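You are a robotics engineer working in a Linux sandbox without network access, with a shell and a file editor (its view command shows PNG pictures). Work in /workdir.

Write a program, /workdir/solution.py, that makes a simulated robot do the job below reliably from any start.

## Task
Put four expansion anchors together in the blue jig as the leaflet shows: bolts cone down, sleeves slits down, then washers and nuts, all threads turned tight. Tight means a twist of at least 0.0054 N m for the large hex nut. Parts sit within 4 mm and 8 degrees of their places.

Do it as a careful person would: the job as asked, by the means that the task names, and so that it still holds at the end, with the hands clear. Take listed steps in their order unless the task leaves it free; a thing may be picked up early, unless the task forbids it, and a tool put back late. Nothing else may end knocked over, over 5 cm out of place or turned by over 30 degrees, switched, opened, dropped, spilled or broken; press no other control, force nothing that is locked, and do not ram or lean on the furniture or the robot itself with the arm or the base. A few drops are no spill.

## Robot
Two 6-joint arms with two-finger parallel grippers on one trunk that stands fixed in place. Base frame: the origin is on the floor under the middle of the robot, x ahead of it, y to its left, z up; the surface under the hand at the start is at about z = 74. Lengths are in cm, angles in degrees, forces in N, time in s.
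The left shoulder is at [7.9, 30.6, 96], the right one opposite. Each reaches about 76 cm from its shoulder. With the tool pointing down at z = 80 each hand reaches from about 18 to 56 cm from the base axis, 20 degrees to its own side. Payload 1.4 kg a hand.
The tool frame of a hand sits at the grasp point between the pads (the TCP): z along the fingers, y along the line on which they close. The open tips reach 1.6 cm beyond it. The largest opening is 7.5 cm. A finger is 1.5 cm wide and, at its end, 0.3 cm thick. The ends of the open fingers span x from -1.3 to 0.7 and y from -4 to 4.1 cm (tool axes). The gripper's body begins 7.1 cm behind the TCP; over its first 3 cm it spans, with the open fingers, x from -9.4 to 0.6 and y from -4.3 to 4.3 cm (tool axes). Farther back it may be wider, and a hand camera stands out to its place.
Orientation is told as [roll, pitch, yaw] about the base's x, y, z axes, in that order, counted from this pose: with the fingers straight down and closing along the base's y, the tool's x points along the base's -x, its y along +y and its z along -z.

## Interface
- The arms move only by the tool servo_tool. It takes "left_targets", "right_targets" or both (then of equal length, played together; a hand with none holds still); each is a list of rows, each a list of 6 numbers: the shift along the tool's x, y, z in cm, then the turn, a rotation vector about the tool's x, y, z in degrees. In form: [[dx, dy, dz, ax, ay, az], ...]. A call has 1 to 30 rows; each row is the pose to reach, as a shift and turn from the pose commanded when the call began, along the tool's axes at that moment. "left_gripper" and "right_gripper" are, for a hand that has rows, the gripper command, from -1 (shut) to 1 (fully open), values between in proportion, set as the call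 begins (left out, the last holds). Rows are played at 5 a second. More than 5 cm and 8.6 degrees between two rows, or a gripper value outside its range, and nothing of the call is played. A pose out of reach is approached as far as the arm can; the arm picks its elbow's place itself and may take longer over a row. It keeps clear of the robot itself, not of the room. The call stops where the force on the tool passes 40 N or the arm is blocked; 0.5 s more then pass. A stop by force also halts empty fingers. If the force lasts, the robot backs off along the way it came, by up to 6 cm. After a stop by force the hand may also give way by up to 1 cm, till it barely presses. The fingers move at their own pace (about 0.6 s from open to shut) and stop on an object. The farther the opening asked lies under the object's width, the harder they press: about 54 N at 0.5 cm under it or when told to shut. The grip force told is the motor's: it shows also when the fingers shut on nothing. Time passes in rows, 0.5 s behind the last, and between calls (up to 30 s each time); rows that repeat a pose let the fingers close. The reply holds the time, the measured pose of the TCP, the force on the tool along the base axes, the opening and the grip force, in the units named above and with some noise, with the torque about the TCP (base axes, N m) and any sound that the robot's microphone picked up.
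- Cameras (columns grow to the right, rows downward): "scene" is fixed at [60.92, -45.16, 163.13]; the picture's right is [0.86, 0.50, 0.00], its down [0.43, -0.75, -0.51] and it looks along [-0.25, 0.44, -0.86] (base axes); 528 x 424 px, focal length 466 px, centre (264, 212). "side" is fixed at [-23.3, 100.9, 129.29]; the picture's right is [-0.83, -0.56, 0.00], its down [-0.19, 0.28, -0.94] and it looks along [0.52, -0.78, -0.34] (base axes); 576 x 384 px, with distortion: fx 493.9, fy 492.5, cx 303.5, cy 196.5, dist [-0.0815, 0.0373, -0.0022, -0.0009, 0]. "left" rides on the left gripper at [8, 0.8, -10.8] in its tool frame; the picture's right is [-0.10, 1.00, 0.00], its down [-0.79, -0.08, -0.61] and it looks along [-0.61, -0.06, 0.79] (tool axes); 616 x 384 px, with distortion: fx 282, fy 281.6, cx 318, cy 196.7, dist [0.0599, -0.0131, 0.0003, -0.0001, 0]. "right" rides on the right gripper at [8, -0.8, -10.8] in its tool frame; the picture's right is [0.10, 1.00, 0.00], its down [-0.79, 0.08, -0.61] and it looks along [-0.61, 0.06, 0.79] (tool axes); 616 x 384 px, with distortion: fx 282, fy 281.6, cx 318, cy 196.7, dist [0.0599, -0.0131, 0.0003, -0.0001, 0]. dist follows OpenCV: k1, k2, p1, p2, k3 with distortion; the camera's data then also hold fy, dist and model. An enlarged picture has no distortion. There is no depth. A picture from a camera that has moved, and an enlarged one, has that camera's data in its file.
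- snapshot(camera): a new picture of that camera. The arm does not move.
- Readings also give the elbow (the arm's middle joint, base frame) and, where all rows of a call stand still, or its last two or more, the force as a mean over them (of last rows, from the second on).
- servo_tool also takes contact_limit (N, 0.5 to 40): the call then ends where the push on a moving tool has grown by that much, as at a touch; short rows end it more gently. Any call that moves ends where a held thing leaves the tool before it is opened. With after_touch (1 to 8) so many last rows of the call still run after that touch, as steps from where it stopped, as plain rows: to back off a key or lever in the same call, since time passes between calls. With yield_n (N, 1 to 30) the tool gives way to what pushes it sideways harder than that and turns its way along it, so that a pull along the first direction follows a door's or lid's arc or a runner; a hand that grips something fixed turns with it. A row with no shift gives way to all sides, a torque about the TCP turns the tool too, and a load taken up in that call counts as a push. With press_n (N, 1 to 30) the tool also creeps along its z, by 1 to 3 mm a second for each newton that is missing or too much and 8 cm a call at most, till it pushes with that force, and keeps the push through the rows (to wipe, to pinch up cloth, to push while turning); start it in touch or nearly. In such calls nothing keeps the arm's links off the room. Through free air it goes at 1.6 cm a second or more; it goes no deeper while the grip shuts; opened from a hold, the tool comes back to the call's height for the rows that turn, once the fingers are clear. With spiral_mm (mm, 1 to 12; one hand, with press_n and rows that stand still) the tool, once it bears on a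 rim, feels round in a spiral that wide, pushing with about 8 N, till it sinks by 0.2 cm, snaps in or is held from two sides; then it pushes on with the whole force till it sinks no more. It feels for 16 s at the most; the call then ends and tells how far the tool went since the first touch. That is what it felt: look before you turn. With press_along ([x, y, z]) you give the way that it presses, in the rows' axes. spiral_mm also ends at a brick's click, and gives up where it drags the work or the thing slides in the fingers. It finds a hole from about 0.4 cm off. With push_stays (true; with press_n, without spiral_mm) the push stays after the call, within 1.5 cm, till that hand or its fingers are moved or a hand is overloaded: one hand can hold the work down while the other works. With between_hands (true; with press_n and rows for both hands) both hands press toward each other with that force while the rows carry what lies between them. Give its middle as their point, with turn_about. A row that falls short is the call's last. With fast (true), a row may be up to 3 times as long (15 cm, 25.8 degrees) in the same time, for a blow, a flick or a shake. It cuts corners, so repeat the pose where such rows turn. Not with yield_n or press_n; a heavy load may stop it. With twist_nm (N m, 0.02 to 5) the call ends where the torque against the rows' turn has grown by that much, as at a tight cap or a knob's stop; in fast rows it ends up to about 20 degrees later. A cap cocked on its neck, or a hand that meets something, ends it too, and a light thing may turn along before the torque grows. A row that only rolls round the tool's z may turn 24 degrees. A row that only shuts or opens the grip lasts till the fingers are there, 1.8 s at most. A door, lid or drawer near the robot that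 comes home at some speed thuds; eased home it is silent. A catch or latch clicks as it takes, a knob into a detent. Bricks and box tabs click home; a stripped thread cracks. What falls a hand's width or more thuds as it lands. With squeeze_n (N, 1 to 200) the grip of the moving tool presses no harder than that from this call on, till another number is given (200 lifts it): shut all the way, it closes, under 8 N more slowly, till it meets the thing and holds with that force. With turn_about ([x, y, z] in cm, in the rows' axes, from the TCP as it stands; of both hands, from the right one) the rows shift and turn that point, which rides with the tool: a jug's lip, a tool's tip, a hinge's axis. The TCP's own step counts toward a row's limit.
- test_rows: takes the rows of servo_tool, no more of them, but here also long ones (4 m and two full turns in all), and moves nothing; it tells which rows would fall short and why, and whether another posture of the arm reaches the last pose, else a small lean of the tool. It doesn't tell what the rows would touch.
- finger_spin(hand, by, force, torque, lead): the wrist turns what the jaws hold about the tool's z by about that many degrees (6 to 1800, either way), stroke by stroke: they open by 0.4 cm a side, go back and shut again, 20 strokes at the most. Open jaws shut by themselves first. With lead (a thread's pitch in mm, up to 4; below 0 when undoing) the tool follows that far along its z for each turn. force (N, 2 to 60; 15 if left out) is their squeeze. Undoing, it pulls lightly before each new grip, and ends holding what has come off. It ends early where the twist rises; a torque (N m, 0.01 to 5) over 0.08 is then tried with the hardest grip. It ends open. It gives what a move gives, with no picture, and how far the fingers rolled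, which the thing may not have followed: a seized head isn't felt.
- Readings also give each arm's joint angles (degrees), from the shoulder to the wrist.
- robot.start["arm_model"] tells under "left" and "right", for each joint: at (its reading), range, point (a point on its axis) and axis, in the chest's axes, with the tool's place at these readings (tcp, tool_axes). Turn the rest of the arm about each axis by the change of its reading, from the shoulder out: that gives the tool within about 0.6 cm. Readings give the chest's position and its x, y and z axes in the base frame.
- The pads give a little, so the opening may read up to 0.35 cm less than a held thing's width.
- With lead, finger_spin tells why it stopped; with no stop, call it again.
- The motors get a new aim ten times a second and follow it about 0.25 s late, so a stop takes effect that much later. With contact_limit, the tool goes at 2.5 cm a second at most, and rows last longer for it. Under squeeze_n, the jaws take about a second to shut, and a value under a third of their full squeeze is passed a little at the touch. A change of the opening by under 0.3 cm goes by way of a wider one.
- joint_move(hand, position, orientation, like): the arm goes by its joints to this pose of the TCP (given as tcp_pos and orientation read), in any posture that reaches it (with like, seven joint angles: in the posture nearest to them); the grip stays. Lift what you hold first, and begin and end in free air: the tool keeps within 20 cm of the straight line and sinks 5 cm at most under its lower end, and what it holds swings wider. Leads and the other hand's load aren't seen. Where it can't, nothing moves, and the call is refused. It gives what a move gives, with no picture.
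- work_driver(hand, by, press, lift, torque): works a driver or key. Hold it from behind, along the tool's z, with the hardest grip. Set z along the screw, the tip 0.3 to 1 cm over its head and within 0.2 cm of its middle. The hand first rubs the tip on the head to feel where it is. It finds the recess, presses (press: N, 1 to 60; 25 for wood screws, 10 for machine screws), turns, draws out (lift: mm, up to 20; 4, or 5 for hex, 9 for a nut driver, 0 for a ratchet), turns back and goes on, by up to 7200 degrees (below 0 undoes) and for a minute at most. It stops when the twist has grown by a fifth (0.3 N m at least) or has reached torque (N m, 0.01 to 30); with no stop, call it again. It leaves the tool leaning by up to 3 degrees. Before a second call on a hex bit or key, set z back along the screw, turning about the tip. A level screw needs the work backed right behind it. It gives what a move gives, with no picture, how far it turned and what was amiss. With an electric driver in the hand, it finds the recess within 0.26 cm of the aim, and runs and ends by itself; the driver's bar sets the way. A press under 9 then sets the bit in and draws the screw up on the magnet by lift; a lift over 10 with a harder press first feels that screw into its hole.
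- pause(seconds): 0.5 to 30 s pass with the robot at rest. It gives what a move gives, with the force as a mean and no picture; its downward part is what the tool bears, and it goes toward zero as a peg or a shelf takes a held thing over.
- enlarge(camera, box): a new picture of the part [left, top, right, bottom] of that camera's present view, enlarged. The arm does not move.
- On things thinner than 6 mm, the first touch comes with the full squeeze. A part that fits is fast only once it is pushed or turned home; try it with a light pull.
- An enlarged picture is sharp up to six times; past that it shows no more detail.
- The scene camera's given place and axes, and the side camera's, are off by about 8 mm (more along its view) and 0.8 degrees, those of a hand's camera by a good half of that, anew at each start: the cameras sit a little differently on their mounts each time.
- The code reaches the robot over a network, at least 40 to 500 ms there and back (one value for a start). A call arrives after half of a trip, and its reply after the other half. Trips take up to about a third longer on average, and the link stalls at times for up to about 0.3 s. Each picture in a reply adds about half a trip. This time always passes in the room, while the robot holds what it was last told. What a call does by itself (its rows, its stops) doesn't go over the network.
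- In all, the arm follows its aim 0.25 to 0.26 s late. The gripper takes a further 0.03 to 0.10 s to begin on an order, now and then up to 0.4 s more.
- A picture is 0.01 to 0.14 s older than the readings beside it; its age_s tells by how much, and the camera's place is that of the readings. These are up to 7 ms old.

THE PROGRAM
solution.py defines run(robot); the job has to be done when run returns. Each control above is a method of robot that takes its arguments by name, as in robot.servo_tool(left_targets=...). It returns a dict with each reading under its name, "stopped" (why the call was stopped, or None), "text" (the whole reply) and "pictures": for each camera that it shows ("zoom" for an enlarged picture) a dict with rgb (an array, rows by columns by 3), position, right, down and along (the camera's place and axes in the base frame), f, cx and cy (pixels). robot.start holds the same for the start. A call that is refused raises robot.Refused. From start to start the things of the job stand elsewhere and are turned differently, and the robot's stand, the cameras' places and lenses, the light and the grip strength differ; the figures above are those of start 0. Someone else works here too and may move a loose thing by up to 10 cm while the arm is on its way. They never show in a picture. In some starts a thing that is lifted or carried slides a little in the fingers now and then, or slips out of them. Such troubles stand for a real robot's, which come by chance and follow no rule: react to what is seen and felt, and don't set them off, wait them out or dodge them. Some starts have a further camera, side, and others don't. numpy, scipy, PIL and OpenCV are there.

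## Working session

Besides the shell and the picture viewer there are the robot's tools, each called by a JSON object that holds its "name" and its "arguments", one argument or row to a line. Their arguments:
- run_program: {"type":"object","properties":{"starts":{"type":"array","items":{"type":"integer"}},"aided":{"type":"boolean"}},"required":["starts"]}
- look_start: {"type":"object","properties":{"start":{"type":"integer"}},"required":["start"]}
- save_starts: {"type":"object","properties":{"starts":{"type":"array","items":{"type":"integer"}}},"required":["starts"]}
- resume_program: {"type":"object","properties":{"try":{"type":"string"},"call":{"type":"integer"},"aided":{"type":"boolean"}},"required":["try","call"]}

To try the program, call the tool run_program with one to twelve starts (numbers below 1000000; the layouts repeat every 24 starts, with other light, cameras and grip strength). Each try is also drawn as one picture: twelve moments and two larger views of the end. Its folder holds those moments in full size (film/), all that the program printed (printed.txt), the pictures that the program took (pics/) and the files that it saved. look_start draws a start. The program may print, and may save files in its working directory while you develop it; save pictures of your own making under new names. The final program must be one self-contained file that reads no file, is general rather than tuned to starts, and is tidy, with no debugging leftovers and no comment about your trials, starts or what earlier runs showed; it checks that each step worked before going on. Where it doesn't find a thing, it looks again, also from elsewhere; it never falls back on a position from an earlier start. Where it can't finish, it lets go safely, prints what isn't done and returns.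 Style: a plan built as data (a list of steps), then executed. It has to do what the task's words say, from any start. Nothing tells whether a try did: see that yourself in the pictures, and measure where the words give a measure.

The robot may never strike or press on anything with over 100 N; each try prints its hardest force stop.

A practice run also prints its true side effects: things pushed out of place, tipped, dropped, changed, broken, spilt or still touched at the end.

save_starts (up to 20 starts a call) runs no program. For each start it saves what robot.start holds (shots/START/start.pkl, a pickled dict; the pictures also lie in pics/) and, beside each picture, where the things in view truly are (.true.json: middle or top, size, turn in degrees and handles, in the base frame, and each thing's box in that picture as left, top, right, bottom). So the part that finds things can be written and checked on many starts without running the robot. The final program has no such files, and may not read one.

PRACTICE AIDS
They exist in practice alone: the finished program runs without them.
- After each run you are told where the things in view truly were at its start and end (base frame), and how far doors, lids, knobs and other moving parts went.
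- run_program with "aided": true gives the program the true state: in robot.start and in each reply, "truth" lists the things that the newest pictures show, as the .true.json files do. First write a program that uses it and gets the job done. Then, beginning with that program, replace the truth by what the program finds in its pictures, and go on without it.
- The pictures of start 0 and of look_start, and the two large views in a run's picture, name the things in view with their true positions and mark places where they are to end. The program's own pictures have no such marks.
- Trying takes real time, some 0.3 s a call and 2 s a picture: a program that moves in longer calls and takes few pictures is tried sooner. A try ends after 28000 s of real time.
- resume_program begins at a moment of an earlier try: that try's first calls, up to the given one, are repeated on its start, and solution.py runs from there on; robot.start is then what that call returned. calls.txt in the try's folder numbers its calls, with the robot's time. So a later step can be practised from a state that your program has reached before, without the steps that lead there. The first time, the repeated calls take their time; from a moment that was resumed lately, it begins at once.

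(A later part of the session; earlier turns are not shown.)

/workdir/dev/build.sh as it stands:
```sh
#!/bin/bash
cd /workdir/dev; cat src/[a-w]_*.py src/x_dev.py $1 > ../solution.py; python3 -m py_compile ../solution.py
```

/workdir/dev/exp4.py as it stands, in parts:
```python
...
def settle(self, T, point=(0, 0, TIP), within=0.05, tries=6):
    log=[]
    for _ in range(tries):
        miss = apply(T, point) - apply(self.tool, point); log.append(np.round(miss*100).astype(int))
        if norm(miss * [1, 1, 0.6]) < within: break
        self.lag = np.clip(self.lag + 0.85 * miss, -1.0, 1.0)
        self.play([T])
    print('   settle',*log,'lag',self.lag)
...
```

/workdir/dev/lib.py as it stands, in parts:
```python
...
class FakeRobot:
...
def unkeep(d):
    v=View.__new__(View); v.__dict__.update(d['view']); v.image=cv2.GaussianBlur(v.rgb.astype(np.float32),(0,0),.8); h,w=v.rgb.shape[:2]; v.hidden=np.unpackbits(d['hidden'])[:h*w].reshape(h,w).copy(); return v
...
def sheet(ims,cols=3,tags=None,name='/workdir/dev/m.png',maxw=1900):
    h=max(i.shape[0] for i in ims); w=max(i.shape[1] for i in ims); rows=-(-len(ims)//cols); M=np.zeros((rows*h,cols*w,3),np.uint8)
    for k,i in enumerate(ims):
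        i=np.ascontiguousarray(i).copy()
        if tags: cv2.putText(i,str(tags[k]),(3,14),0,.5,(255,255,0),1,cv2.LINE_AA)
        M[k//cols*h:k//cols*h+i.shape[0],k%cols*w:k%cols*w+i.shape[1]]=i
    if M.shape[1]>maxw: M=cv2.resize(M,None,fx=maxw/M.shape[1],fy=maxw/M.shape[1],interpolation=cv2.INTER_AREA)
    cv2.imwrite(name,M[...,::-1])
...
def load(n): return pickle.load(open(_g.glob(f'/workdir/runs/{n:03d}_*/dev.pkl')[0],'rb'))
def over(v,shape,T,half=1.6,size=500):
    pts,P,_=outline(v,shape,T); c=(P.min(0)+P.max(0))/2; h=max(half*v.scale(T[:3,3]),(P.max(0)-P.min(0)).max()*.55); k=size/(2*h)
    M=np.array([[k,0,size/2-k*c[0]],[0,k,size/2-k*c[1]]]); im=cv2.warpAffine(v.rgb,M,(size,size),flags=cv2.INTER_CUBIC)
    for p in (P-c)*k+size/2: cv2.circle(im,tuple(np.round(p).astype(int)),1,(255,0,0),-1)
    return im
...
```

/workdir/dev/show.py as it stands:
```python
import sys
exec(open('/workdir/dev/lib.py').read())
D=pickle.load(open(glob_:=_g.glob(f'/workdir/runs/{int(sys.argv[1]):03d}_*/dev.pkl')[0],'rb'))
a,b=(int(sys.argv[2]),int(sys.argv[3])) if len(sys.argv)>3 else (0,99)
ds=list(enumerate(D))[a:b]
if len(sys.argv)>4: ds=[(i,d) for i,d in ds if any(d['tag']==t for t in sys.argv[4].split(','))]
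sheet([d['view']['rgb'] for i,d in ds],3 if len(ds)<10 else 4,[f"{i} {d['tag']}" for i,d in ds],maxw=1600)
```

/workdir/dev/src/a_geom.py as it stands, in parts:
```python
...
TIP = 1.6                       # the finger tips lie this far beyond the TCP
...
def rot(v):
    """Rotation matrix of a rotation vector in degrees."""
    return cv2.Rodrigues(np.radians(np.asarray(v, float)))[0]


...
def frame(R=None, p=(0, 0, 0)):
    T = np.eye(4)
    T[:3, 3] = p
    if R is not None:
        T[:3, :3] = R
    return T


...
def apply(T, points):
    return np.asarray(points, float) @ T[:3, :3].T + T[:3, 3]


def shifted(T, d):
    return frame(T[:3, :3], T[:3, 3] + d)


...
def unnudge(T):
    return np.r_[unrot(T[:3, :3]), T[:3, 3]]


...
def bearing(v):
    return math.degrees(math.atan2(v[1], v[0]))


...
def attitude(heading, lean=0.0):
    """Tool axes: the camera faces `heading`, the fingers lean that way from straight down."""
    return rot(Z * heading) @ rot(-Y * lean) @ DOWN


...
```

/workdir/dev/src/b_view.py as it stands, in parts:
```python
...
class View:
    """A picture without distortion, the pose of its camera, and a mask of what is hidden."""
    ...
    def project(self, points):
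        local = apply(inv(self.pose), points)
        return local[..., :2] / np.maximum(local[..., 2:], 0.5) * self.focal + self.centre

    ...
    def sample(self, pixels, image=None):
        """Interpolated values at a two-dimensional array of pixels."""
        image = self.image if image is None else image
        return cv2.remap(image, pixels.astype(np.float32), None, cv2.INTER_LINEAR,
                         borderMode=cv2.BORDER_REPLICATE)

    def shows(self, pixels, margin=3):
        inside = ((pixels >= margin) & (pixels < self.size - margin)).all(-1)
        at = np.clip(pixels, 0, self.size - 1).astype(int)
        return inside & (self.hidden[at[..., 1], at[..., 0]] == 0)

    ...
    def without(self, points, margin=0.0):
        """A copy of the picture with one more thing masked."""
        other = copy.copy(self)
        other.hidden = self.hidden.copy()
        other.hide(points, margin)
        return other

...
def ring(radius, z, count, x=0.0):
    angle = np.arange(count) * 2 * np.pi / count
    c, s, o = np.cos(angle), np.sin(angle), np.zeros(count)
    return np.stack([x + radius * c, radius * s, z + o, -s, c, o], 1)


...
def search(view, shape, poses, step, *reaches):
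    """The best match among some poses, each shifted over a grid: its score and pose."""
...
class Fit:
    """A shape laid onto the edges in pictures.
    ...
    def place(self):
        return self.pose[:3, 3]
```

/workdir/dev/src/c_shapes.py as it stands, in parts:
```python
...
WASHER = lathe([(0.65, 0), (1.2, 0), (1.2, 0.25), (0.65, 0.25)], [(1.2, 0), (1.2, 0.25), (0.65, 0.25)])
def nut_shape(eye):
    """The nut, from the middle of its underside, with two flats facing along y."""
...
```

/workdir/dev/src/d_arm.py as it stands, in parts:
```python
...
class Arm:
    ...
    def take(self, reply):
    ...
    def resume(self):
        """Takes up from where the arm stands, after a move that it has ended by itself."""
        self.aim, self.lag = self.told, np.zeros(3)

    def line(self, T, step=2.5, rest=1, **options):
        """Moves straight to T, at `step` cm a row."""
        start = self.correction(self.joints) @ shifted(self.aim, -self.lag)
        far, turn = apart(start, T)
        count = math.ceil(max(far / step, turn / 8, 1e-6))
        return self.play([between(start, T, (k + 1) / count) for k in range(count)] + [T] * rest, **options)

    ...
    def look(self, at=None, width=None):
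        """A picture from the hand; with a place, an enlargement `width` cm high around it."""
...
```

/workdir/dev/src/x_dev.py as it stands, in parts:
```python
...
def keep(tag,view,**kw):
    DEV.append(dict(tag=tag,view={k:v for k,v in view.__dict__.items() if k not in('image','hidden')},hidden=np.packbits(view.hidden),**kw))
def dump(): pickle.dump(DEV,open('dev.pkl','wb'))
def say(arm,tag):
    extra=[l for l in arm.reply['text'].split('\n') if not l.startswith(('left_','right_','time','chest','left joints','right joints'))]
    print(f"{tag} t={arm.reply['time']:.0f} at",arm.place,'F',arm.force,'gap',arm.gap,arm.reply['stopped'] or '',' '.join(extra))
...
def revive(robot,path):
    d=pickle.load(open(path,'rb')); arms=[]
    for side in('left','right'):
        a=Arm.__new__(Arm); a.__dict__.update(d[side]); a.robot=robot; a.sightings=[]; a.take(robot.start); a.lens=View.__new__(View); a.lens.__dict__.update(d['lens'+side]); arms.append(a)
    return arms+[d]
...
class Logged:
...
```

{"name": "resume_program", "arguments": {
  "try": "runs/008_start0",
  "call": 145,
  "aided": true
}}

```text
start 0: the program ran to its end; ended at 495 s after 197 calls; force stops 0; side effects: m12 nut is still touched; picture: runs/011_start0/film.png
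truly, at the start (base frame, cm): blue anchor jig middle [38.5, 7.4, 75.7], turned 14.0 degrees; large cone bolt middle [40.1, 31.3, 76.0], turned 4.0 degrees; long slit sleeve middle [51.8, -16.1, 77.7], turned -90.0 degrees; large washer middle [45.8, -16.1, 75.4], turned -90.0 degrees; large cone bolt middle [44.6, 31.6, 76.0], turned -176.0 degrees; long slit sleeve middle [51.8, -20.7, 77.7], turned -70.0 degrees; large washer middle [45.8, -20.7, 75.4], turned -90.0 degrees; large cone bolt middle [48.9, 31.9, 76.0], turned 4.0 degrees; long slit sleeve middle [51.8, -25.3, 77.7], turned -50.0 degrees; large washer middle [45.8, -25.3, 75.4], turned -90.0 degrees; large cone bolt middle [53.3, 32.2, 76.0], turned 4.0 degrees; long slit sleeve middle [51.8, -29.9, 77.7], turned -30.0 degrees; large washer middle [45.8, -29.9, 75.4], turned -90.0 degrees; large hex nut middle [43.3, -36.4, 74.5], turned -78.0 degrees; large hex nut middle [35.8, -8.5, 74.5], turned 117.0 degrees; large hex nut middle [34.5, -28.7, 74.5], turned -110.0 degrees
truly, at the end (base frame, cm): blue anchor jig middle [27.4, 3.4, 75.7], turned -88.0 degrees; large cone bolt middle [27.7, -6.4, 79.3], turned -127.0 degrees; long slit sleeve middle [27.7, -6.4, 79.3], turned -52.0 degrees; large washer middle [27.8, -6.4, 82.7], turned -115.0 degrees; large cone bolt middle [27.5, 0.1, 79.3], turned -129.0 degrees; long slit sleeve middle [27.5, 0.1, 79.3], turned -29.0 degrees; large cone bolt middle [48.9, 32.0, 76.0], turned 4.0 degrees; long slit sleeve middle [51.8, -25.3, 77.7], turned -50.0 degrees; large washer middle [45.8, -25.3, 75.4], turned -90.0 degrees; large cone bolt middle [53.3, 32.3, 76.0], turned 4.0 degrees; long slit sleeve middle [51.8, -29.9, 77.7], turned -30.0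 degrees; large washer middle [45.8, -29.9, 75.4], turned -90.0 degrees; large hex nut middle [43.3, -36.4, 74.5], turned -78.0 degrees; large hex nut middle [30.1, -11.2, 74.5], turned -179.0 degrees; large hex nut middle [27.7, -6.3, 84.4], turned -65.0 degrees; large hex nut middle [24.1, -6.3, 74.5], turned 19.0 degrees
2  0 -9] [ 2 -1 -6] lag [0.13 0.08 0.06]
   settle [ -5 -11 -25] [-3 -7 -4] [0 0 5] lag [ 0.06 -0.07 -0.19]
in 89.88 t=392 at [26.99  0.56 88.71] F [-1.2 -0.5  0.5] gap 1.5  
deep t=394 at [26.9   0.52 83.01] F [ 0.5  0.1 -0.1] gap 1.5  
[([27.5, 0.1, 79.3], -29.0, 0)]
washer 0.59 0.94 [ -0.07  -0.01   0.    45.93 -19.86  75.12]
   settle [ -4  -3 -32] [  3   0 -10] lag [-0.03 -0.02 -0.27]
at t=408 at [ 45.86 -20.06  76.52] F [-0.1  0.   0.6] gap 3.79  
shut t=410 at [ 45.86 -20.06  76.44] F [ 0.1 -0.7  0.1] gap 2.28  
jig 0.8 [-0.17  0.06 92.1  27.15  4.32 77.27] [27.26  1.04 83.68]
wa part 0.42 0.7 [-0.41 -0.01  1.29] tilt [ 0.8  -0.88  0.  ] bolt 0.77 1.0 [27.3   1.03 83.68] err [-0.05 -0.28 -0.43]
   settle [10  0  7] [5 3 3] [  0 -10  -7] [-6 -2 -3] lag [ 0.07 -0.08  0.01]
wa part 0.44 0.64 [-0.41  0.    1.3 ] tilt [ 1.91 -1.64  0.  ] bolt 0.61 0.88 [27.28  1.05 83.67] err [0.07 0.12 0.14]
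   settle [-1 13 18] [-1 19 12] [  3  -9 -10] [ -4  -7 -13] lag [0.04 0.06 0.06]
wa part 0.46 0.64 [-0.41  0.    1.3 ] tilt [ 0.14 -0.03  0.  ] bolt 0.72 1.0 [27.23  1.18 83.67] err [-0.03  0.05 -0.1 ]
   settle [-14 -13 -32] [ 6  6 14] [1 1 9] [ 4 -1  7] [5 4 6] [ -6  -3 -10] lag [-0.01  0.    0.01]
in 84.96 t=441 at [26.9   0.85 84.41] F [-1.   0.1 -0.2] gap 2.28  
[([27.5, 0.1, 82.7], -115.0, 0)]
nut 0.54 0.92 [ -0.09   0.12  10.48  34.78 -28.32  73.91]
   settle [-3  2 -9] lag [0. 0. 0.]
nut 0.53 0.96 [ -0.07   0.09  10.84  34.79 -28.2   73.88]
   settle [-15  11 -63] [-13   9 -58] [ -7   9 -51] [ -5   9 -49] [  7   8 -33] [  8   8 -31] lag [-0.21  0.46 -1.  ]
at t=462 at [ 34.5  -28.25  75.94] F [-1.5 -0.3  8.3] gap 3.38  
shut t=464 at [ 34.54 -28.32  75.88] F [-1.8 -1.2  9. ] gap 2.07  
jig 0.83 [-0.19  0.07 92.13 27.25  4.16 77.24] [27.61 -5.72 83.66]
nu part 0.42 0.91 [-0.34  0.01  2.09] tilt [-0.15 -1.33  0.  ] bolt 0.58 1.0 [27.64 -5.61 83.66] err [ 0.29 -0.04 -0.34]
   settle [13 -3 -9] [2 1 2] lag [ 0.11 -0.03 -0.07]
nu part 0.43 0.92 [-0.34  0.01  2.1 ] tilt [ 0.21 -1.51  0.  ] bolt 0.66 1.0 [27.64 -5.61 83.66] err [0.11 0.03 0.04]
   settle [-9  2 25] [ 2  3 12] [3 4 2] [2 4 2] lag [0.1  0.09 0.28]
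nu part 0.44 0.93 [-0.34  0.01  2.1 ] tilt [ 0.12 -0.01  0.  ] bolt 0.61 1.0 [27.58 -5.51 83.66] err [-0.09  0.04 -0.12]
   settle [-14   0 -25] [ -3 -13  -9] [ 5 -7  0] [10  4  9] lag [ 0.08 -0.05  0.07]
   settle [ -8 -10 -22] [2 5 1] [3 5 1] [2 7 4] [4 5 4] [-4 -3  2] lag [ 0.08  0.01 -0.01]
low t=494 at [27.39 -5.76 86.03] F [-0.4 -0.2  0.2] gap 2.07
```

```bash
cd /workdir; head -42 runs/011_start0/printed.txt | cut -c1-200;  python3 dev/show.py 11 0 99 low,nut,done,in
```

```text
0.6 0.86 [-0.23  0.17 92.18 27.21  4.25 77.21]
0.62 0.93 [-0.11  0.18 92.02 27.33  4.04 77.28]
0.53 0.87 [-0.12 -0.57 91.99 27.36  4.21 77.12]
0.51 0.92 [ 0.3   0.04 92.03 27.16  4.02 77.2 ]
[ 1.33  1.27 -1.07  0.13  0.56 -2.3  -0.02 -0.04  0.57 -0.05 -0.15  0.   -0.01  0.14  0.07  0.18  0.78  0.08] [[ 0.03 -0.74 -0.63 -1.61 -0.79  0.25]
 [-0.64 -0.1   0.36  0.3   1.31 -0.32]
 [ 0.66  0.24  0.36 -0.14  0.23  0.13]
 [-0.21  0.62 -0.23  0.4  -0.66  0.09]]
sleeve 0.56 0.83 [ -0.39   0.06   0.    51.99 -15.15  74.27]
   settle [ -8  -5 -35] [-3  2 -2] lag [-0.07 -0.04 -0.3 ]
shut t=272 at [ 51.39 -15.27  80.36] F [ 0.1  0.9 -0.3] gap 1.48  
jig 0.84 [ 0.    0.24 92.14 27.18  4.18 77.3 ] [27.57 -5.7  83.73]
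sl part 0.43 1.0 [ 0.89 -0.02  6.1 ] tilt [ 1.33 -0.16  0.  ] bolt 0.77 1.0 [27.61 -5.58 83.73] err [ 0.11  0.13 -0.25]
   settle [  3   4 -15] [ 3 -3  2] lag [ 0.03  0.03 -0.13]
sl part 0.44 0.95 [ 0.88 -0.02  6.12] tilt [ 1.34 -0.16  0.  ] bolt 0.75 1.0 [27.62 -5.5  83.73] err [0.07 0.08 0.04]
   settle [1 6 5] [3 5 8] [3 4 5] [-6 -5  3] lag [0.04 0.12 0.05]
sl part 0.46 0.95 [ 0.88 -0.01  6.12] tilt [ 1.4  -0.27  0.  ] bolt 0.76 1.0 [27.59 -5.5  83.72] err [ 0.03 -0.02  0.04]
   settle [ -5  -7 -29] [7 1 4] [11  3 10] [3 1 9] [-2  0  3] lag [0.18 0.11 0.  ]
in 89.86 t=297 at [27.21 -6.02 88.73] F [-0.8  0.3 -0.5] gap 1.48  
deep t=299 at [27.16 -6.02 83.23] F [ 0.4 -0.8 -0.2] gap 1.48  
[([27.7, -6.4, 79.2], -51.0, 1)]
washer 0.54 0.93 [ -0.06  -0.03   0.    45.86 -15.22  75.13]
   settle [ -5 -11 -31] [-3 -5 -3] lag [-0.04 -0.09 -0.26]
at t=313 at [ 45.85 -15.38  76.47] F [0.1 0.4 0.6] gap 3.79  
shut t=316 at [ 45.76 -15.41  76.24] F [ 0.4 -0.8 -0.2] gap 2.33  
jig 0.86 [-0.21  0.1  92.2  27.15  4.22 77.22] [27.52 -5.65 83.65]
wa part 0.4 0.8 [-0.4   0.    1.15] tilt [-0.38  0.02  0.  ] bolt 0.67 1.0 [27.54 -5.55 83.65] err [-0.08 -0.29 -0.48]
   settle [ 5 -2 -9] [ 1 -1  1] lag [ 0.05 -0.02 -0.07]
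wa part 0.46 0.64 [-0.42  0.01  1.19] tilt [ 1.39 -1.3   0.  ] bolt 0.65 1.0 [27.6  -5.56 83.65] err [ 0.16 -0.02  0.05]
   settle [ 9 -4  9] [2 3 9] [0 6 8] [2 5 8] lag [0.17 0.06 0.22]
wa part 0.48 0.62 [-0.41  0.01  1.17] tilt [ 0.32 -0.39  0.  ] bolt 0.7 1.0 [27.64 -5.59 83.65] err [ 0.09  0.01 -0.06]
   settle [ -1   2 -13] [ -3  -5 -17] [-11  -7 -15] [ 2 -3 10] lag [ 0.07 -0.06 -0.08]
   settle [ -5  -8 -15] [-5 -3 -6] [ 6 -3 -1] [-2  5 10] [ 3  4 10] [ 1 10 10] lag [ 0.04 -0.01 -0.01]
in 84.81 t=348 at [27.49 -5.92 84.1 ] F [-0.3  0.8  0.9] gap 2.33  
[([27.8, -6.5, 82.6], -115.0, 1)]
sleeve 0.54 0.85 [ -0.39   0.07   0.    52.06 -19.71  74.27]
   settle [ -8   4 -34] [ -4  -6 -11] lag [-0.06  0.03 -0.29]
shut t=364 at [ 51.42 -19.8   80.33] F [ 0.9 -0.1 -0.1] gap 1.51  
jig 0.83 [ 0.02  0.14 92.07 27.14  4.37 77.35] [27.27  1.08 83.75]
sl part 0.46 0.97 [ 0.89 -0.    6.1 ] tilt [ 0.74 -0.61  0.  ] bolt 0.74 1.0 [27.33  1.11 83.75] err [ 0.15  0.08 -0.25]
   settle [ 10   3 -10] [12  4  6] [-5  0 -1] lag [ 0.18  0.06 -0.03]
sl part 0.46 0.91 [ 0.88 -0.    6.11] tilt [ 0.91 -0.72  0.  ] bolt 0.73 1.0 [27.32  1.12 83.75] err [ 0.07 -0.01  0.03]
```

View /workdir/dev/m.png

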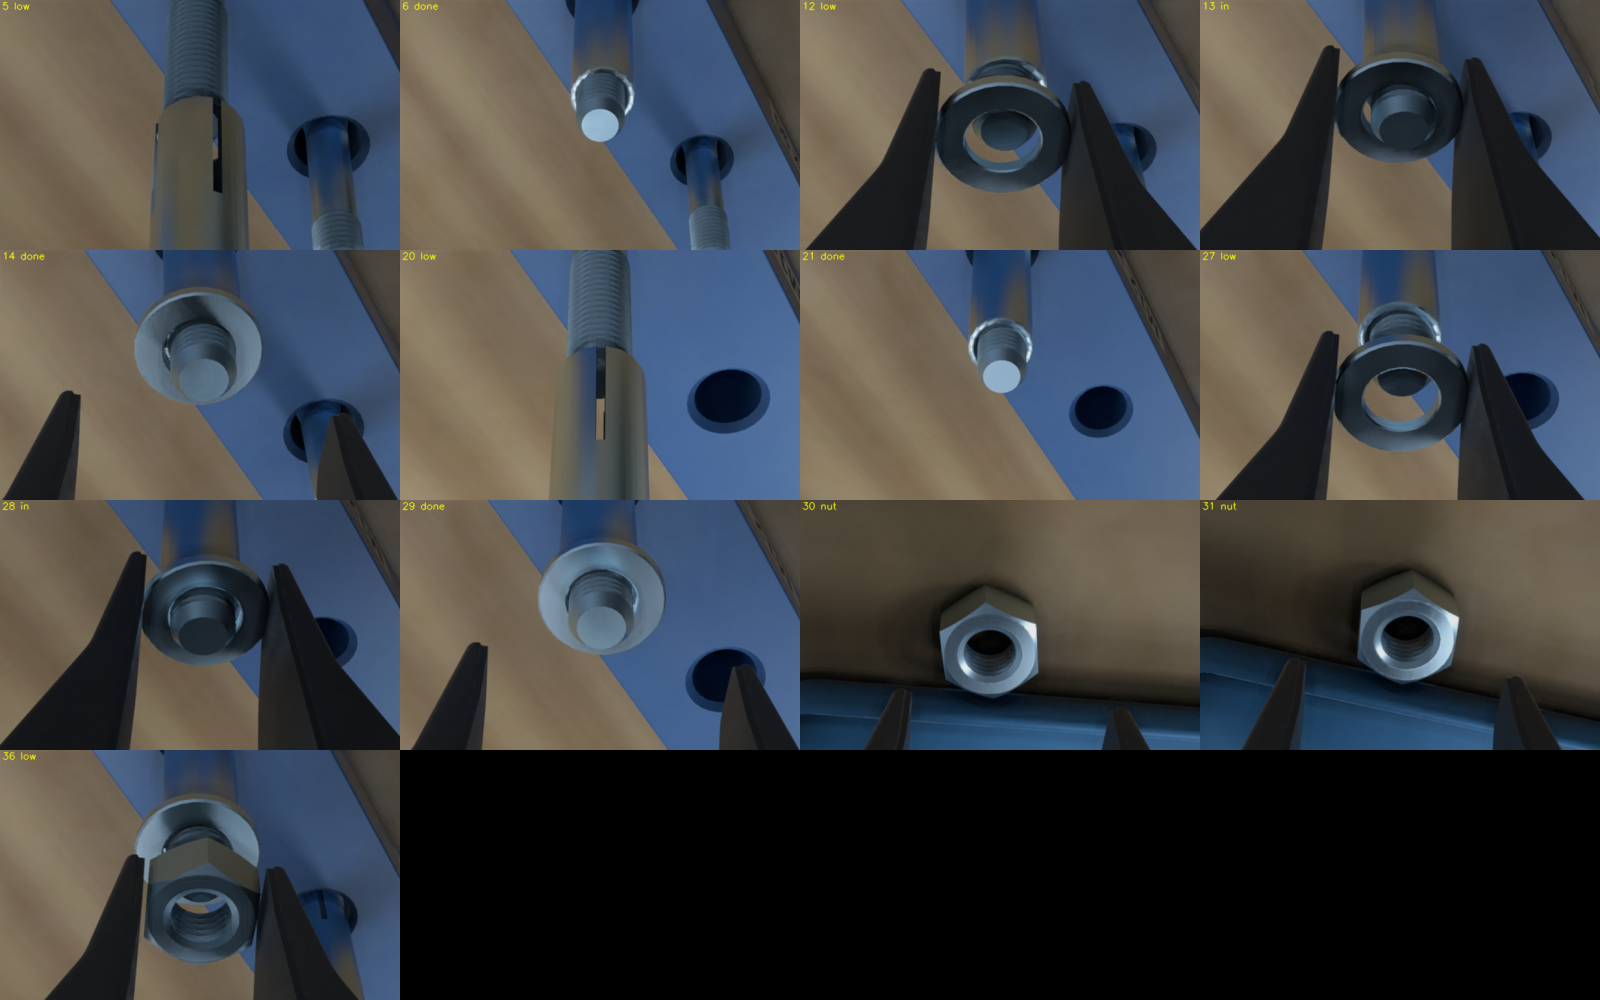

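```bash
cd /workdir; tail -1 runs/011_start0/calls.txt; cat > dev/exp5.py <<'E'
def nuts(robot,cam='right'):
    ts=robot.snapshot(camera=cam)['truth']
    return [(t['name'][-4:],t['centre'],t['yaw'],t['tilt']) for t in ts if abs(t['centre'][1]+6.4)<2 and t['centre'][2]>76]
def run(robot):
    robot=Logged(robot,342)
    L,R,d=revive(robot,'/workdir/runs/011_start0/state.pkl'); P,held,top=d['P'],d['held'],d['top']
    try:
        print(P[:3,3]); 
        for dz in(0,-.3,-.6,-.9):
            R.line(shifted(P,Z*dz),.3); say(R,f'dz {dz}'); print(nuts(robot))
        keep('pressed',R.look(top,4.5))
        for k in range(5):
            R.take(robot.finger_spin(hand='right',by=120 if k==0 else 600,lead=1.75)); R.resume(); say(R,'spin'); print(nuts(robot)); keep('spun',R.look(top,4.5))
    finally: dump()
E
dev/build.sh exp5.py
```

```text
342 494.5 s enlarge
```

{"name": "resume_program", "arguments": {
  "try": "runs/011_start0",
  "call": 342,
  "aided": true
}}

```text
start 0: the program ran to its end; ended at 693 s after 24 calls; force stops 0; side effects: none; picture: runs/012_start0/film.png
truly, at the start (base frame, cm): blue anchor jig middle [38.5, 7.4, 75.7], turned 14.0 degrees; large cone bolt middle [40.1, 31.3, 76.0], turned 4.0 degrees; long slit sleeve middle [51.8, -16.1, 77.7], turned -90.0 degrees; large washer middle [45.8, -16.1, 75.4], turned -90.0 degrees; large cone bolt middle [44.6, 31.6, 76.0], turned -176.0 degrees; long slit sleeve middle [51.8, -20.7, 77.7], turned -70.0 degrees; large washer middle [45.8, -20.7, 75.4], turned -90.0 degrees; large cone bolt middle [48.9, 31.9, 76.0], turned 4.0 degrees; long slit sleeve middle [51.8, -25.3, 77.7], turned -50.0 degrees; large washer middle [45.8, -25.3, 75.4], turned -90.0 degrees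; large cone bolt middle [53.3, 32.2, 76.0], turned 4.0 degrees; long slit sleeve middle [51.8, -29.9, 77.7], turned -30.0 degrees; large washer middle [45.8, -29.9, 75.4], turned -90.0 degrees; large hex nut middle [43.3, -36.4, 74.5], turned -78.0 degrees; large hex nut middle [35.8, -8.5, 74.5], turned 117.0 degrees; large hex nut middle [34.5, -28.7, 74.5], turned -110.0 degrees
truly, at the end (base frame, cm): blue anchor jig middle [27.4, 3.4, 75.7], turned -88.0 degrees; large cone bolt middle [27.7, -6.5, 79.3], turned 145.0 degrees; long slit sleeve middle [27.7, -6.5, 79.2], turned -141.0 degrees; large washer middle [27.6, -6.5, 82.7], turned 31.0 degrees; large cone bolt middle [27.5, 0.1, 79.3], turned -129.0 degrees; long slit sleeve middle [27.5, 0.1, 79.3], turned -32.0 degrees; large washer middle [27.6, 0.2, 82.7], turned -114.0 degrees; large cone bolt middle [48.9, 32.0, 76.0], turned 4.0 degrees; long slit sleeve middle [51.8, -25.3, 77.7], turned -50.0 degrees; large washer middle [45.8, -25.3, 75.4], turned -90.0 degrees; large cone bolt middle [53.3, 32.3, 76.0], turned 4.0 degrees; long slit sleeve middle [51.8, -29.9, 77.7], turned -30.0 degrees; large washer middle [45.8, -29.9, 75.4], turned -90.0 degrees; large hex nut middle [43.3, -36.4, 74.5], turned -78.0 degrees; large hex nut middle [30.1, -11.2, 74.5], turned -179.0 degrees; large hex nut middle [27.7, -6.5, 83.5], turned 32.0 degrees
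[27.35 -5.79 85.75]
dz 0 t=495 at [27.32 -5.84 85.86] F [0.5 0.6 1.5] gap 2.08  
[('bolt', [27.7, -6.5, 79.3], -127.0, 0), ('eeve', [27.7, -6.5, 79.3], -53.0, 0), ('sher', [27.7, -6.5, 82.7], -115.0, 0), (' nut', [27.7, -6.4, 84.3], -65.0, 0)]
dz -0.3 t=496 at [27.31 -5.83 85.85] F [0.3 0.6 2.5] gap 2.08  
[('bolt', [27.7, -6.5, 79.3], -127.0, 0), ('eeve', [27.7, -6.5, 79.3], -53.0, 0), ('sher', [27.7, -6.5, 82.7], -115.0, 0), (' nut', [27.7, -6.4, 84.3], -65.0, 0)]
dz -0.6 t=498 at [27.32 -5.83 85.83] F [-0.6 -0.3  5.4] gap 2.08  
[('bolt', [27.7, -6.5, 79.3], -127.0, 0), ('eeve', [27.7, -6.5, 79.3], -53.0, 0), ('sher', [27.7, -6.5, 82.7], -115.0, 0), (' nut', [27.7, -6.4, 84.3], -65.0, 0)]
dz -0.9 t=500 at [27.3  -5.83 85.81] F [ 0.4 -0.3  6.6] gap 2.08  
[('bolt', [27.7, -6.5, 79.3], -127.0, 0), ('eeve', [27.7, -6.5, 79.3], -53.0, 0), ('sher', [27.7, -6.5, 82.7], -115.0, 0), (' nut', [27.7, -6.4, 84.3], -65.0, 0)]
  [352 finger_spin]  fingers rolled: 120.0 strokes: 3
spin t=516 at [27.29 -5.62 85.69] F [-0.5  0.3 -0.2] gap 3.33  fingers rolled: 120.0 strokes: 3
[('bolt', [27.6, -6.5, 79.3], -134.0, 0), ('eeve', [27.6, -6.5, 79.3], -60.0, 1), ('sher', [27.6, -6.6, 82.7], -121.0, 1), (' nut', [27.6, -6.5, 84.2], 175.0, 0)]
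  [355 finger_spin]  fingers rolled: 600.0 strokes: 5
spin t=558 at [27.51 -5.97 85.39] F [0.2 0.5 0.3] gap 3.34  fingers rolled: 600.0 strokes: 5
[('bolt', [27.7, -6.6, 79.3], -142.0, 0), ('eeve', [27.7, -6.6, 79.3], -66.0, 1), ('sher', [27.8, -6.6, 82.7], -127.0, 1), (' nut', [27.7, -6.6, 83.9], -65.0, 0)]
  [358 finger_spin]  fingers rolled: 600.0 strokes: 5
spin t=608 at [27.24 -5.67 84.86] F [-0.3  0.  -0.2] gap 3.4  fingers rolled: 600.0 strokes: 5
[('bolt', [27.6, -6.6, 79.3], -179.0, 0), ('eeve', [27.7, -6.5, 79.3], -102.0, 1), ('sher', [27.7, -6.6, 82.7], -163.0, 1), (' nut', [27.6, -6.6, 83.6], 57.0, 0)]
  [361 finger_spin]  fingers rolled: 600.0 strokes: 5
spin t=650 at [27.34 -6.03 84.4 ] F [ 0.1 -0.1 -0.1] gap 3.41  fingers rolled: 600.0 strokes: 5
[('bolt', [27.7, -6.5, 79.3], 154.0, 0), ('eeve', [27.7, -6.5, 79.3], -129.0, 1), ('sher', [27.7, -6.6, 82.7], -89.0, 1), (' nut', [27.7, -6.5, 83.5], 56.0, 0)]
  [364 finger_spin]  fingers rolled: 600.0 strokes: 5
spin t=692 at [27.14 -6.32 84.03] F [0.6 0.3 0.1] gap 3.51  fingers rolled: 600.0 strokes: 5
[('bolt', [27.7, -6.5, 79.3], 145.0, 0), ('eeve', [27.7, -6.5, 79.2], -141.0, 1), ('sher', [27.6, -6.5, 82.7], 31.0, 1), (' nut', [27.7, -6.5, 83.5], 32.0, 0)]
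```

```bash
cd /workdir; cat > dev/exp5.py <<'E'
def nuts(robot,cam='right'):
    ts=robot.snapshot(camera=cam)['truth']
    return [(t['name'][-4:],t['centre'][2],t['yaw'],t['tilt']) for t in ts if abs(t['centre'][1]+6.4)<2 and t['centre'][2]>76]
def nutpose(arm,top,z,yaws=range(0,60,6)):
    v=arm.look(top,4.5)
    s,g=search(v,nut_shape,[frame(rot(Z*y),(top[0],top[1],z)) for y in yaws],.05,.6*X,.6*Y)
    f=Fit(v,nut_shape,g,[1,1,5,.3,.3,.3]); W=lambda e:(lambda q:q[np.hypot(q[:,0],q[:,1])>1])(WASHER(e))
    v2=v.without(apply(f.pose,np.vstack([ring(1.08,0,12),ring(1.08,1,12)])[:,:3]))
    w=Fit(v2,W,frame(None,(*f.place[:2],top[2]-1.2)),[1,1,0,.05,.05,.3],(10,8,5,3,2))
    keep('nut',v,T=f.pose,W=w.pose); print('   nut',round(s,2),round(f.score,2),unnudge(f.pose),'washer',round(w.score,2),w.place,'gap',round(f.place[2]-w.place[2]-.25,3)); return f.pose
def run(robot):
    robot=Logged(robot,360)
    L,R,d=revive(robot,'/workdir/runs/011_start0/state.pkl'); P,held,top=d['P'],d['held'],d['top']; R.resume()
    try:
        for k,kw in enumerate([dict(by=240),dict(by=240),dict(by=240),dict(by=240,torque=.01),dict(by=240,torque=.03),dict(by=240,torque=.2)]):
            R.line(shifted(R.tool,Z*1.5),1); N=nutpose(R,top,83.0)
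            Rg=attitude(bearing(N[:3,0])+60*round((100-bearing(N[:3,0]))/60))
            G=frame(Rg,N[:3,3]+Z*.4-Rg@[0,0,TIP]); R.line(shifted(G,Z*1.5)); R.line(G,.7); R.settle(G,within=.1); say(R,'at'); print(R.joints)
            R.take(robot.finger_spin(hand='right',lead=1.75,**kw)); R.resume(); say(R,f'spin {kw}'); print(R.joints,nuts(robot))
        R.line(shifted(R.tool,Z*1.5),1); N=nutpose(R,top,83.0)
    finally: dump()
E
dev/build.sh exp5.py
```

```text
(no output)
```

{"name": "resume_program", "arguments": {
  "try": "runs/012_start0",
  "call": 360,
  "aided": true
}}

```text
start 0: the program ran to its end; ended at 760 s after 45 calls; force stops 0; side effects: none; picture: runs/013_start0/film.png
truly, at the start (base frame, cm): blue anchor jig middle [38.5, 7.4, 75.7], turned 14.0 degrees; large cone bolt middle [40.1, 31.3, 76.0], turned 4.0 degrees; long slit sleeve middle [51.8, -16.1, 77.7], turned -90.0 degrees; large washer middle [45.8, -16.1, 75.4], turned -90.0 degrees; large cone bolt middle [44.6, 31.6, 76.0], turned -176.0 degrees; long slit sleeve middle [51.8, -20.7, 77.7], turned -70.0 degrees; large washer middle [45.8, -20.7, 75.4], turned -90.0 degrees; large cone bolt middle [48.9, 31.9, 76.0], turned 4.0 degrees; long slit sleeve middle [51.8, -25.3, 77.7], turned -50.0 degrees; large washer middle [45.8, -25.3, 75.4], turned -90.0 degrees; large cone bolt middle [53.3, 32.2, 76.0], turned 4.0 degrees; long slit sleeve middle [51.8, -29.9, 77.7], turned -30.0 degrees; large washer middle [45.8, -29.9, 75.4], turned -90.0 degrees; large hex nut middle [43.3, -36.4, 74.5], turned -78.0 degrees; large hex nut middle [35.8, -8.5, 74.5], turned 117.0 degrees; large hex nut middle [34.5, -28.7, 74.5], turned -110.0 degrees
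truly, at the end (base frame, cm): blue anchor jig middle [27.4, 3.4, 75.7], turned -88.0 degrees; large cone bolt middle [27.6, -6.6, 79.3], turned 37.0 degrees; long slit sleeve middle [27.6, -6.6, 79.3], turned 119.0 degrees; large washer middle [27.6, -6.6, 82.7], turned 58.0 degrees; large cone bolt middle [27.5, 0.1, 79.3], turned -129.0 degrees; long slit sleeve middle [27.5, 0.1, 79.3], turned -32.0 degrees; large washer middle [27.6, 0.2, 82.7], turned -114.0 degrees; large cone bolt middle [48.9, 32.0, 76.0], turned 4.0 degrees; long slit sleeve middle [51.8, -25.3, 77.7], turned -50.0 degrees; large washer middle [45.8, -25.3, 75.4], turned -90.0 degrees; large cone bolt middle [53.3, 32.3, 76.0], turned 4.0 degrees; long slit sleeve middle [51.8, -29.9, 77.7], turned -30.0 degrees; large washer middle [45.8, -29.9, 75.4], turned -90.0 degrees; large hex nut middle [43.3, -36.4, 74.5], turned -78.0 degrees; large hex nut middle [30.1, -11.2, 74.5], turned -179.0 degrees; large hex nut middle [27.6, -6.6, 83.4], turned 98.0 degrees
82.79] gap -0.037
at t=667 at [27.52 -5.9  85.08] F [-0.3  0.2 -0.3] gap 3.34  
[ 53.7  20.  111.3  48.5  89.3 -60.7]
  [380 finger_spin]  fingers rolled: 240.0 strokes: 3
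spin {'by': 240} t=686 at [27.47 -5.9  84.73] F [-1.2 -0.4 -0.5] gap 3.34  fingers rolled: 240.0 strokes: 3
[ 47.8  25.8 103.7  50.9  88.9  -7. ] [('bolt', 79.3, -2.0, 0), ('eeve', 79.3, 76.0, 1), ('sher', 82.7, 15.0, 1), (' nut', 83.4, 59.0, 0)]
   nut 0.5 0.92 [-0.42  0.09 -0.42 27.54 -5.82 82.97] washer 0.56 [27.56 -5.8  82.85] gap -0.13
at t=694 at [27.52 -5.86 84.85] F [-0.3 -0.2 -0.3] gap 3.34  
[ 53.7  20.4 111.3  48.5  89.1 -62. ]
  [388 finger_spin] the twist at the wrist rose to the torque asked for fingers rolled: 1.0 strokes: 2 stopped: the twist at the wrist rose to the torque asked for
spin {'by': 240, 'torque': 0.01} t=706 at [27.56 -5.98 84.71] F [0.2 0.2 0.4] gap 3.42 the twist at the wrist rose to the torque asked for fingers rolled: 1.0 strokes: 2 stopped: the twist at the wrist rose to the torque asked for
[ 53.5  20.6 111.3  48.3  89.1 -61. ] [('bolt', 79.3, -6.0, 0), ('eeve', 79.3, 72.0, 1), ('sher', 82.7, 11.0, 1), (' nut', 83.4, 57.0, 0)]
   nut 0.46 0.95 [-0.32 -0.46 -2.47 27.33 -5.73 83.03] washer 0.62 [27.38 -5.67 82.76] gap 0.025
at t=713 at [27.33 -5.77 85.01] F [ 0.  -0.4  0.3] gap 3.42  
[ 54.   20.2 111.2  48.5  89.2 -60. ]
  [395 finger_spin] the twist at the wrist rose to the torque asked for fingers rolled: 80.0 strokes: 3 stopped: the twist at the wrist rose to the torque asked for
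spin {'by': 240, 'torque': 0.03} t=731 at [27.27 -5.86 84.74] F [-0.1  0.2  0.2] gap 3.43 the twist at the wrist rose to the torque asked for fingers rolled: 80.0 strokes: 3 stopped: the twist at the wrist rose to the torque asked for
[ 46.1  24.7 105.3  49.4  89.7  11. ] [('bolt', 79.3, -84.0, 0), ('eeve', 79.3, -2.0, 1), ('sher', 82.7, -64.0, 1), (' nut', 83.4, -23.0, 0)]
   nut 0.46 0.94 [-0.29  0.26 37.63 27.49 -5.81 82.95] washer 0.53 [27.48 -5.77 82.85] gap -0.143
at t=738 at [27.49 -5.89 84.89] F [ 0.2 -0.1  0.9] gap 3.43  
[ 52.2  22.6 108.   49.2  89.3 -41.8]
  [402 finger_spin]  fingers rolled: 240.0 strokes: 3
spin {'by': 240, 'torque': 0.2} t=757 at [27.5  -5.82 84.61] F [-0.4  0.8 -0.7] gap 3.43  fingers rolled: 240.0 strokes: 3
[ 45.6  25.8 104.1  50.2  89.2  10.9] [('bolt', 79.3, 37.0, 0), ('eeve', 79.3, 119.0, 0), ('sher', 82.7, 58.0, 0), (' nut', 83.4, 98.0, 0)]
   nut 0.46 0.91 [-0.22  0.32 38.94 27.48 -5.85 82.94] washer 0.59 [27.47 -5.82 82.59] gap 0.102
```

```bash
cd /workdir; head -16 runs/013_start0/printed.txt | cut -c1-200; cat > dev/t9.py <<'E'
exec(open('/workdir/dev/lib.py').read())
D=load(13); sheet([over(unkeep(d),lambda e:nut_shape(e)[::3],d['T'],1.9,400) for d in D],4)
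E
python3 dev/t9.py
```

```text
   nut 0.41 0.95 [-0.3  -0.34 -2.6  27.36 -5.73 83.3 ] washer 0.94 [27.42 -5.68 82.63] gap 0.426
at t=615 at [27.42 -5.67 85.33] F [-0.1  0.3  0.7] gap 3.33  
[ 54.   20.1 110.5  49.2  89.3 -59.6]
  [366 finger_spin]  fingers rolled: 240.0 strokes: 3
spin {'by': 240} t=633 at [27.5  -5.89 84.89] F [-0.1  0.  -0.1] gap 3.34  fingers rolled: 240.0 strokes: 3
[ 47.4  25.3 104.   50.7  88.3  -6.3] [('bolt', 79.3, 148.0, 0), ('eeve', 79.3, -135.0, 1), ('sher', 82.7, 164.0, 1), (' nut', 83.5, 177.0, 0)]
   nut 0.47 0.92 [-0.39 -0.02 -2.36 27.52 -5.79 83.1 ] washer 0.62 [27.55 -5.78 82.78] gap 0.073
at t=641 at [27.51 -5.78 85.09] F [-0.5  0.3  0.1] gap 3.34  
[ 53.6  20.1 111.   48.6  88.9 -60.3]
  [373 finger_spin]  fingers rolled: 240.0 strokes: 3
spin {'by': 240} t=659 at [27.51 -5.83 84.73] F [-0.9  0.2 -0.8] gap 3.34  fingers rolled: 240.0 strokes: 3
[ 47.6  25.8 103.7  50.8  88.5  -6.5] [('bolt', 79.3, 141.0, 0), ('eeve', 79.3, -142.0, 1), ('sher', 82.7, 157.0, 1), (' nut', 83.4, -62.0, 0)]
   nut 0.5 0.95 [-0.39  0.05 -1.87 27.5  -5.83 83.01] washer 0.63 [27.54 -5.82 82.79] gap -0.037
at t=667 at [27.52 -5.9  85.08] F [-0.3  0.2 -0.3] gap 3.34  
[ 53.7  20.  111.3  48.5  89.3 -60.7]
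  [380 finger_spin]  fingers rolled: 240.0 strokes: 3
```

View /workdir/dev/m.png

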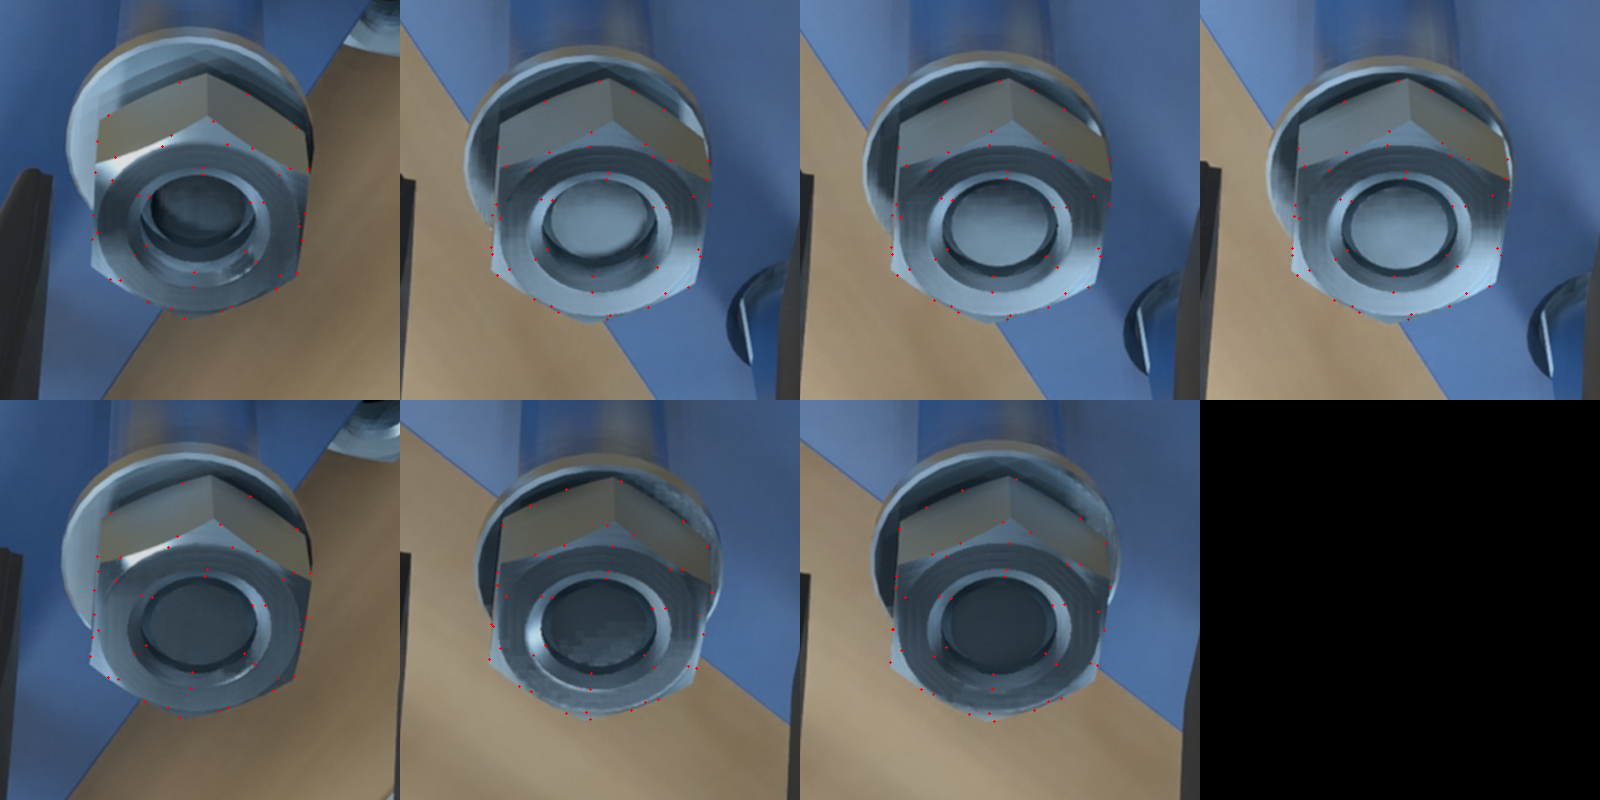

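```bash
cd /workdir; cat > dev/t10.py <<'E'
exec(open('/workdir/dev/lib.py').read())
ims=[];tags=[]
for n in [1,3,4,8,10,11,13,16,17,21,22,23]:
    st=FakeRobot(n).start; v=View(st['pictures']['scene'])
    s=4; x,y=np.meshgrid(np.arange(90,5,-1/s),np.arange(75,-60,-1/s),indexing='ij')
    P=v.project(np.stack([x,y,0*x+74],-1)); im=v.sample(P,v.rgb.astype(np.float32)).astype(np.uint8); im[~v.shows(P,0)]=0
    for gx in range(10,90,10):
        for gy in range(-50,80,10): cv2.circle(im,((75-gy)*s,(90-gx)*s),2 if gy==0 or gx==50 else 1,(255,0,0),-1)
    ims.append(im); tags.append(n)
sheet(ims,3,tags)
E
python3 dev/t10.py
```

```text
(no output)
```

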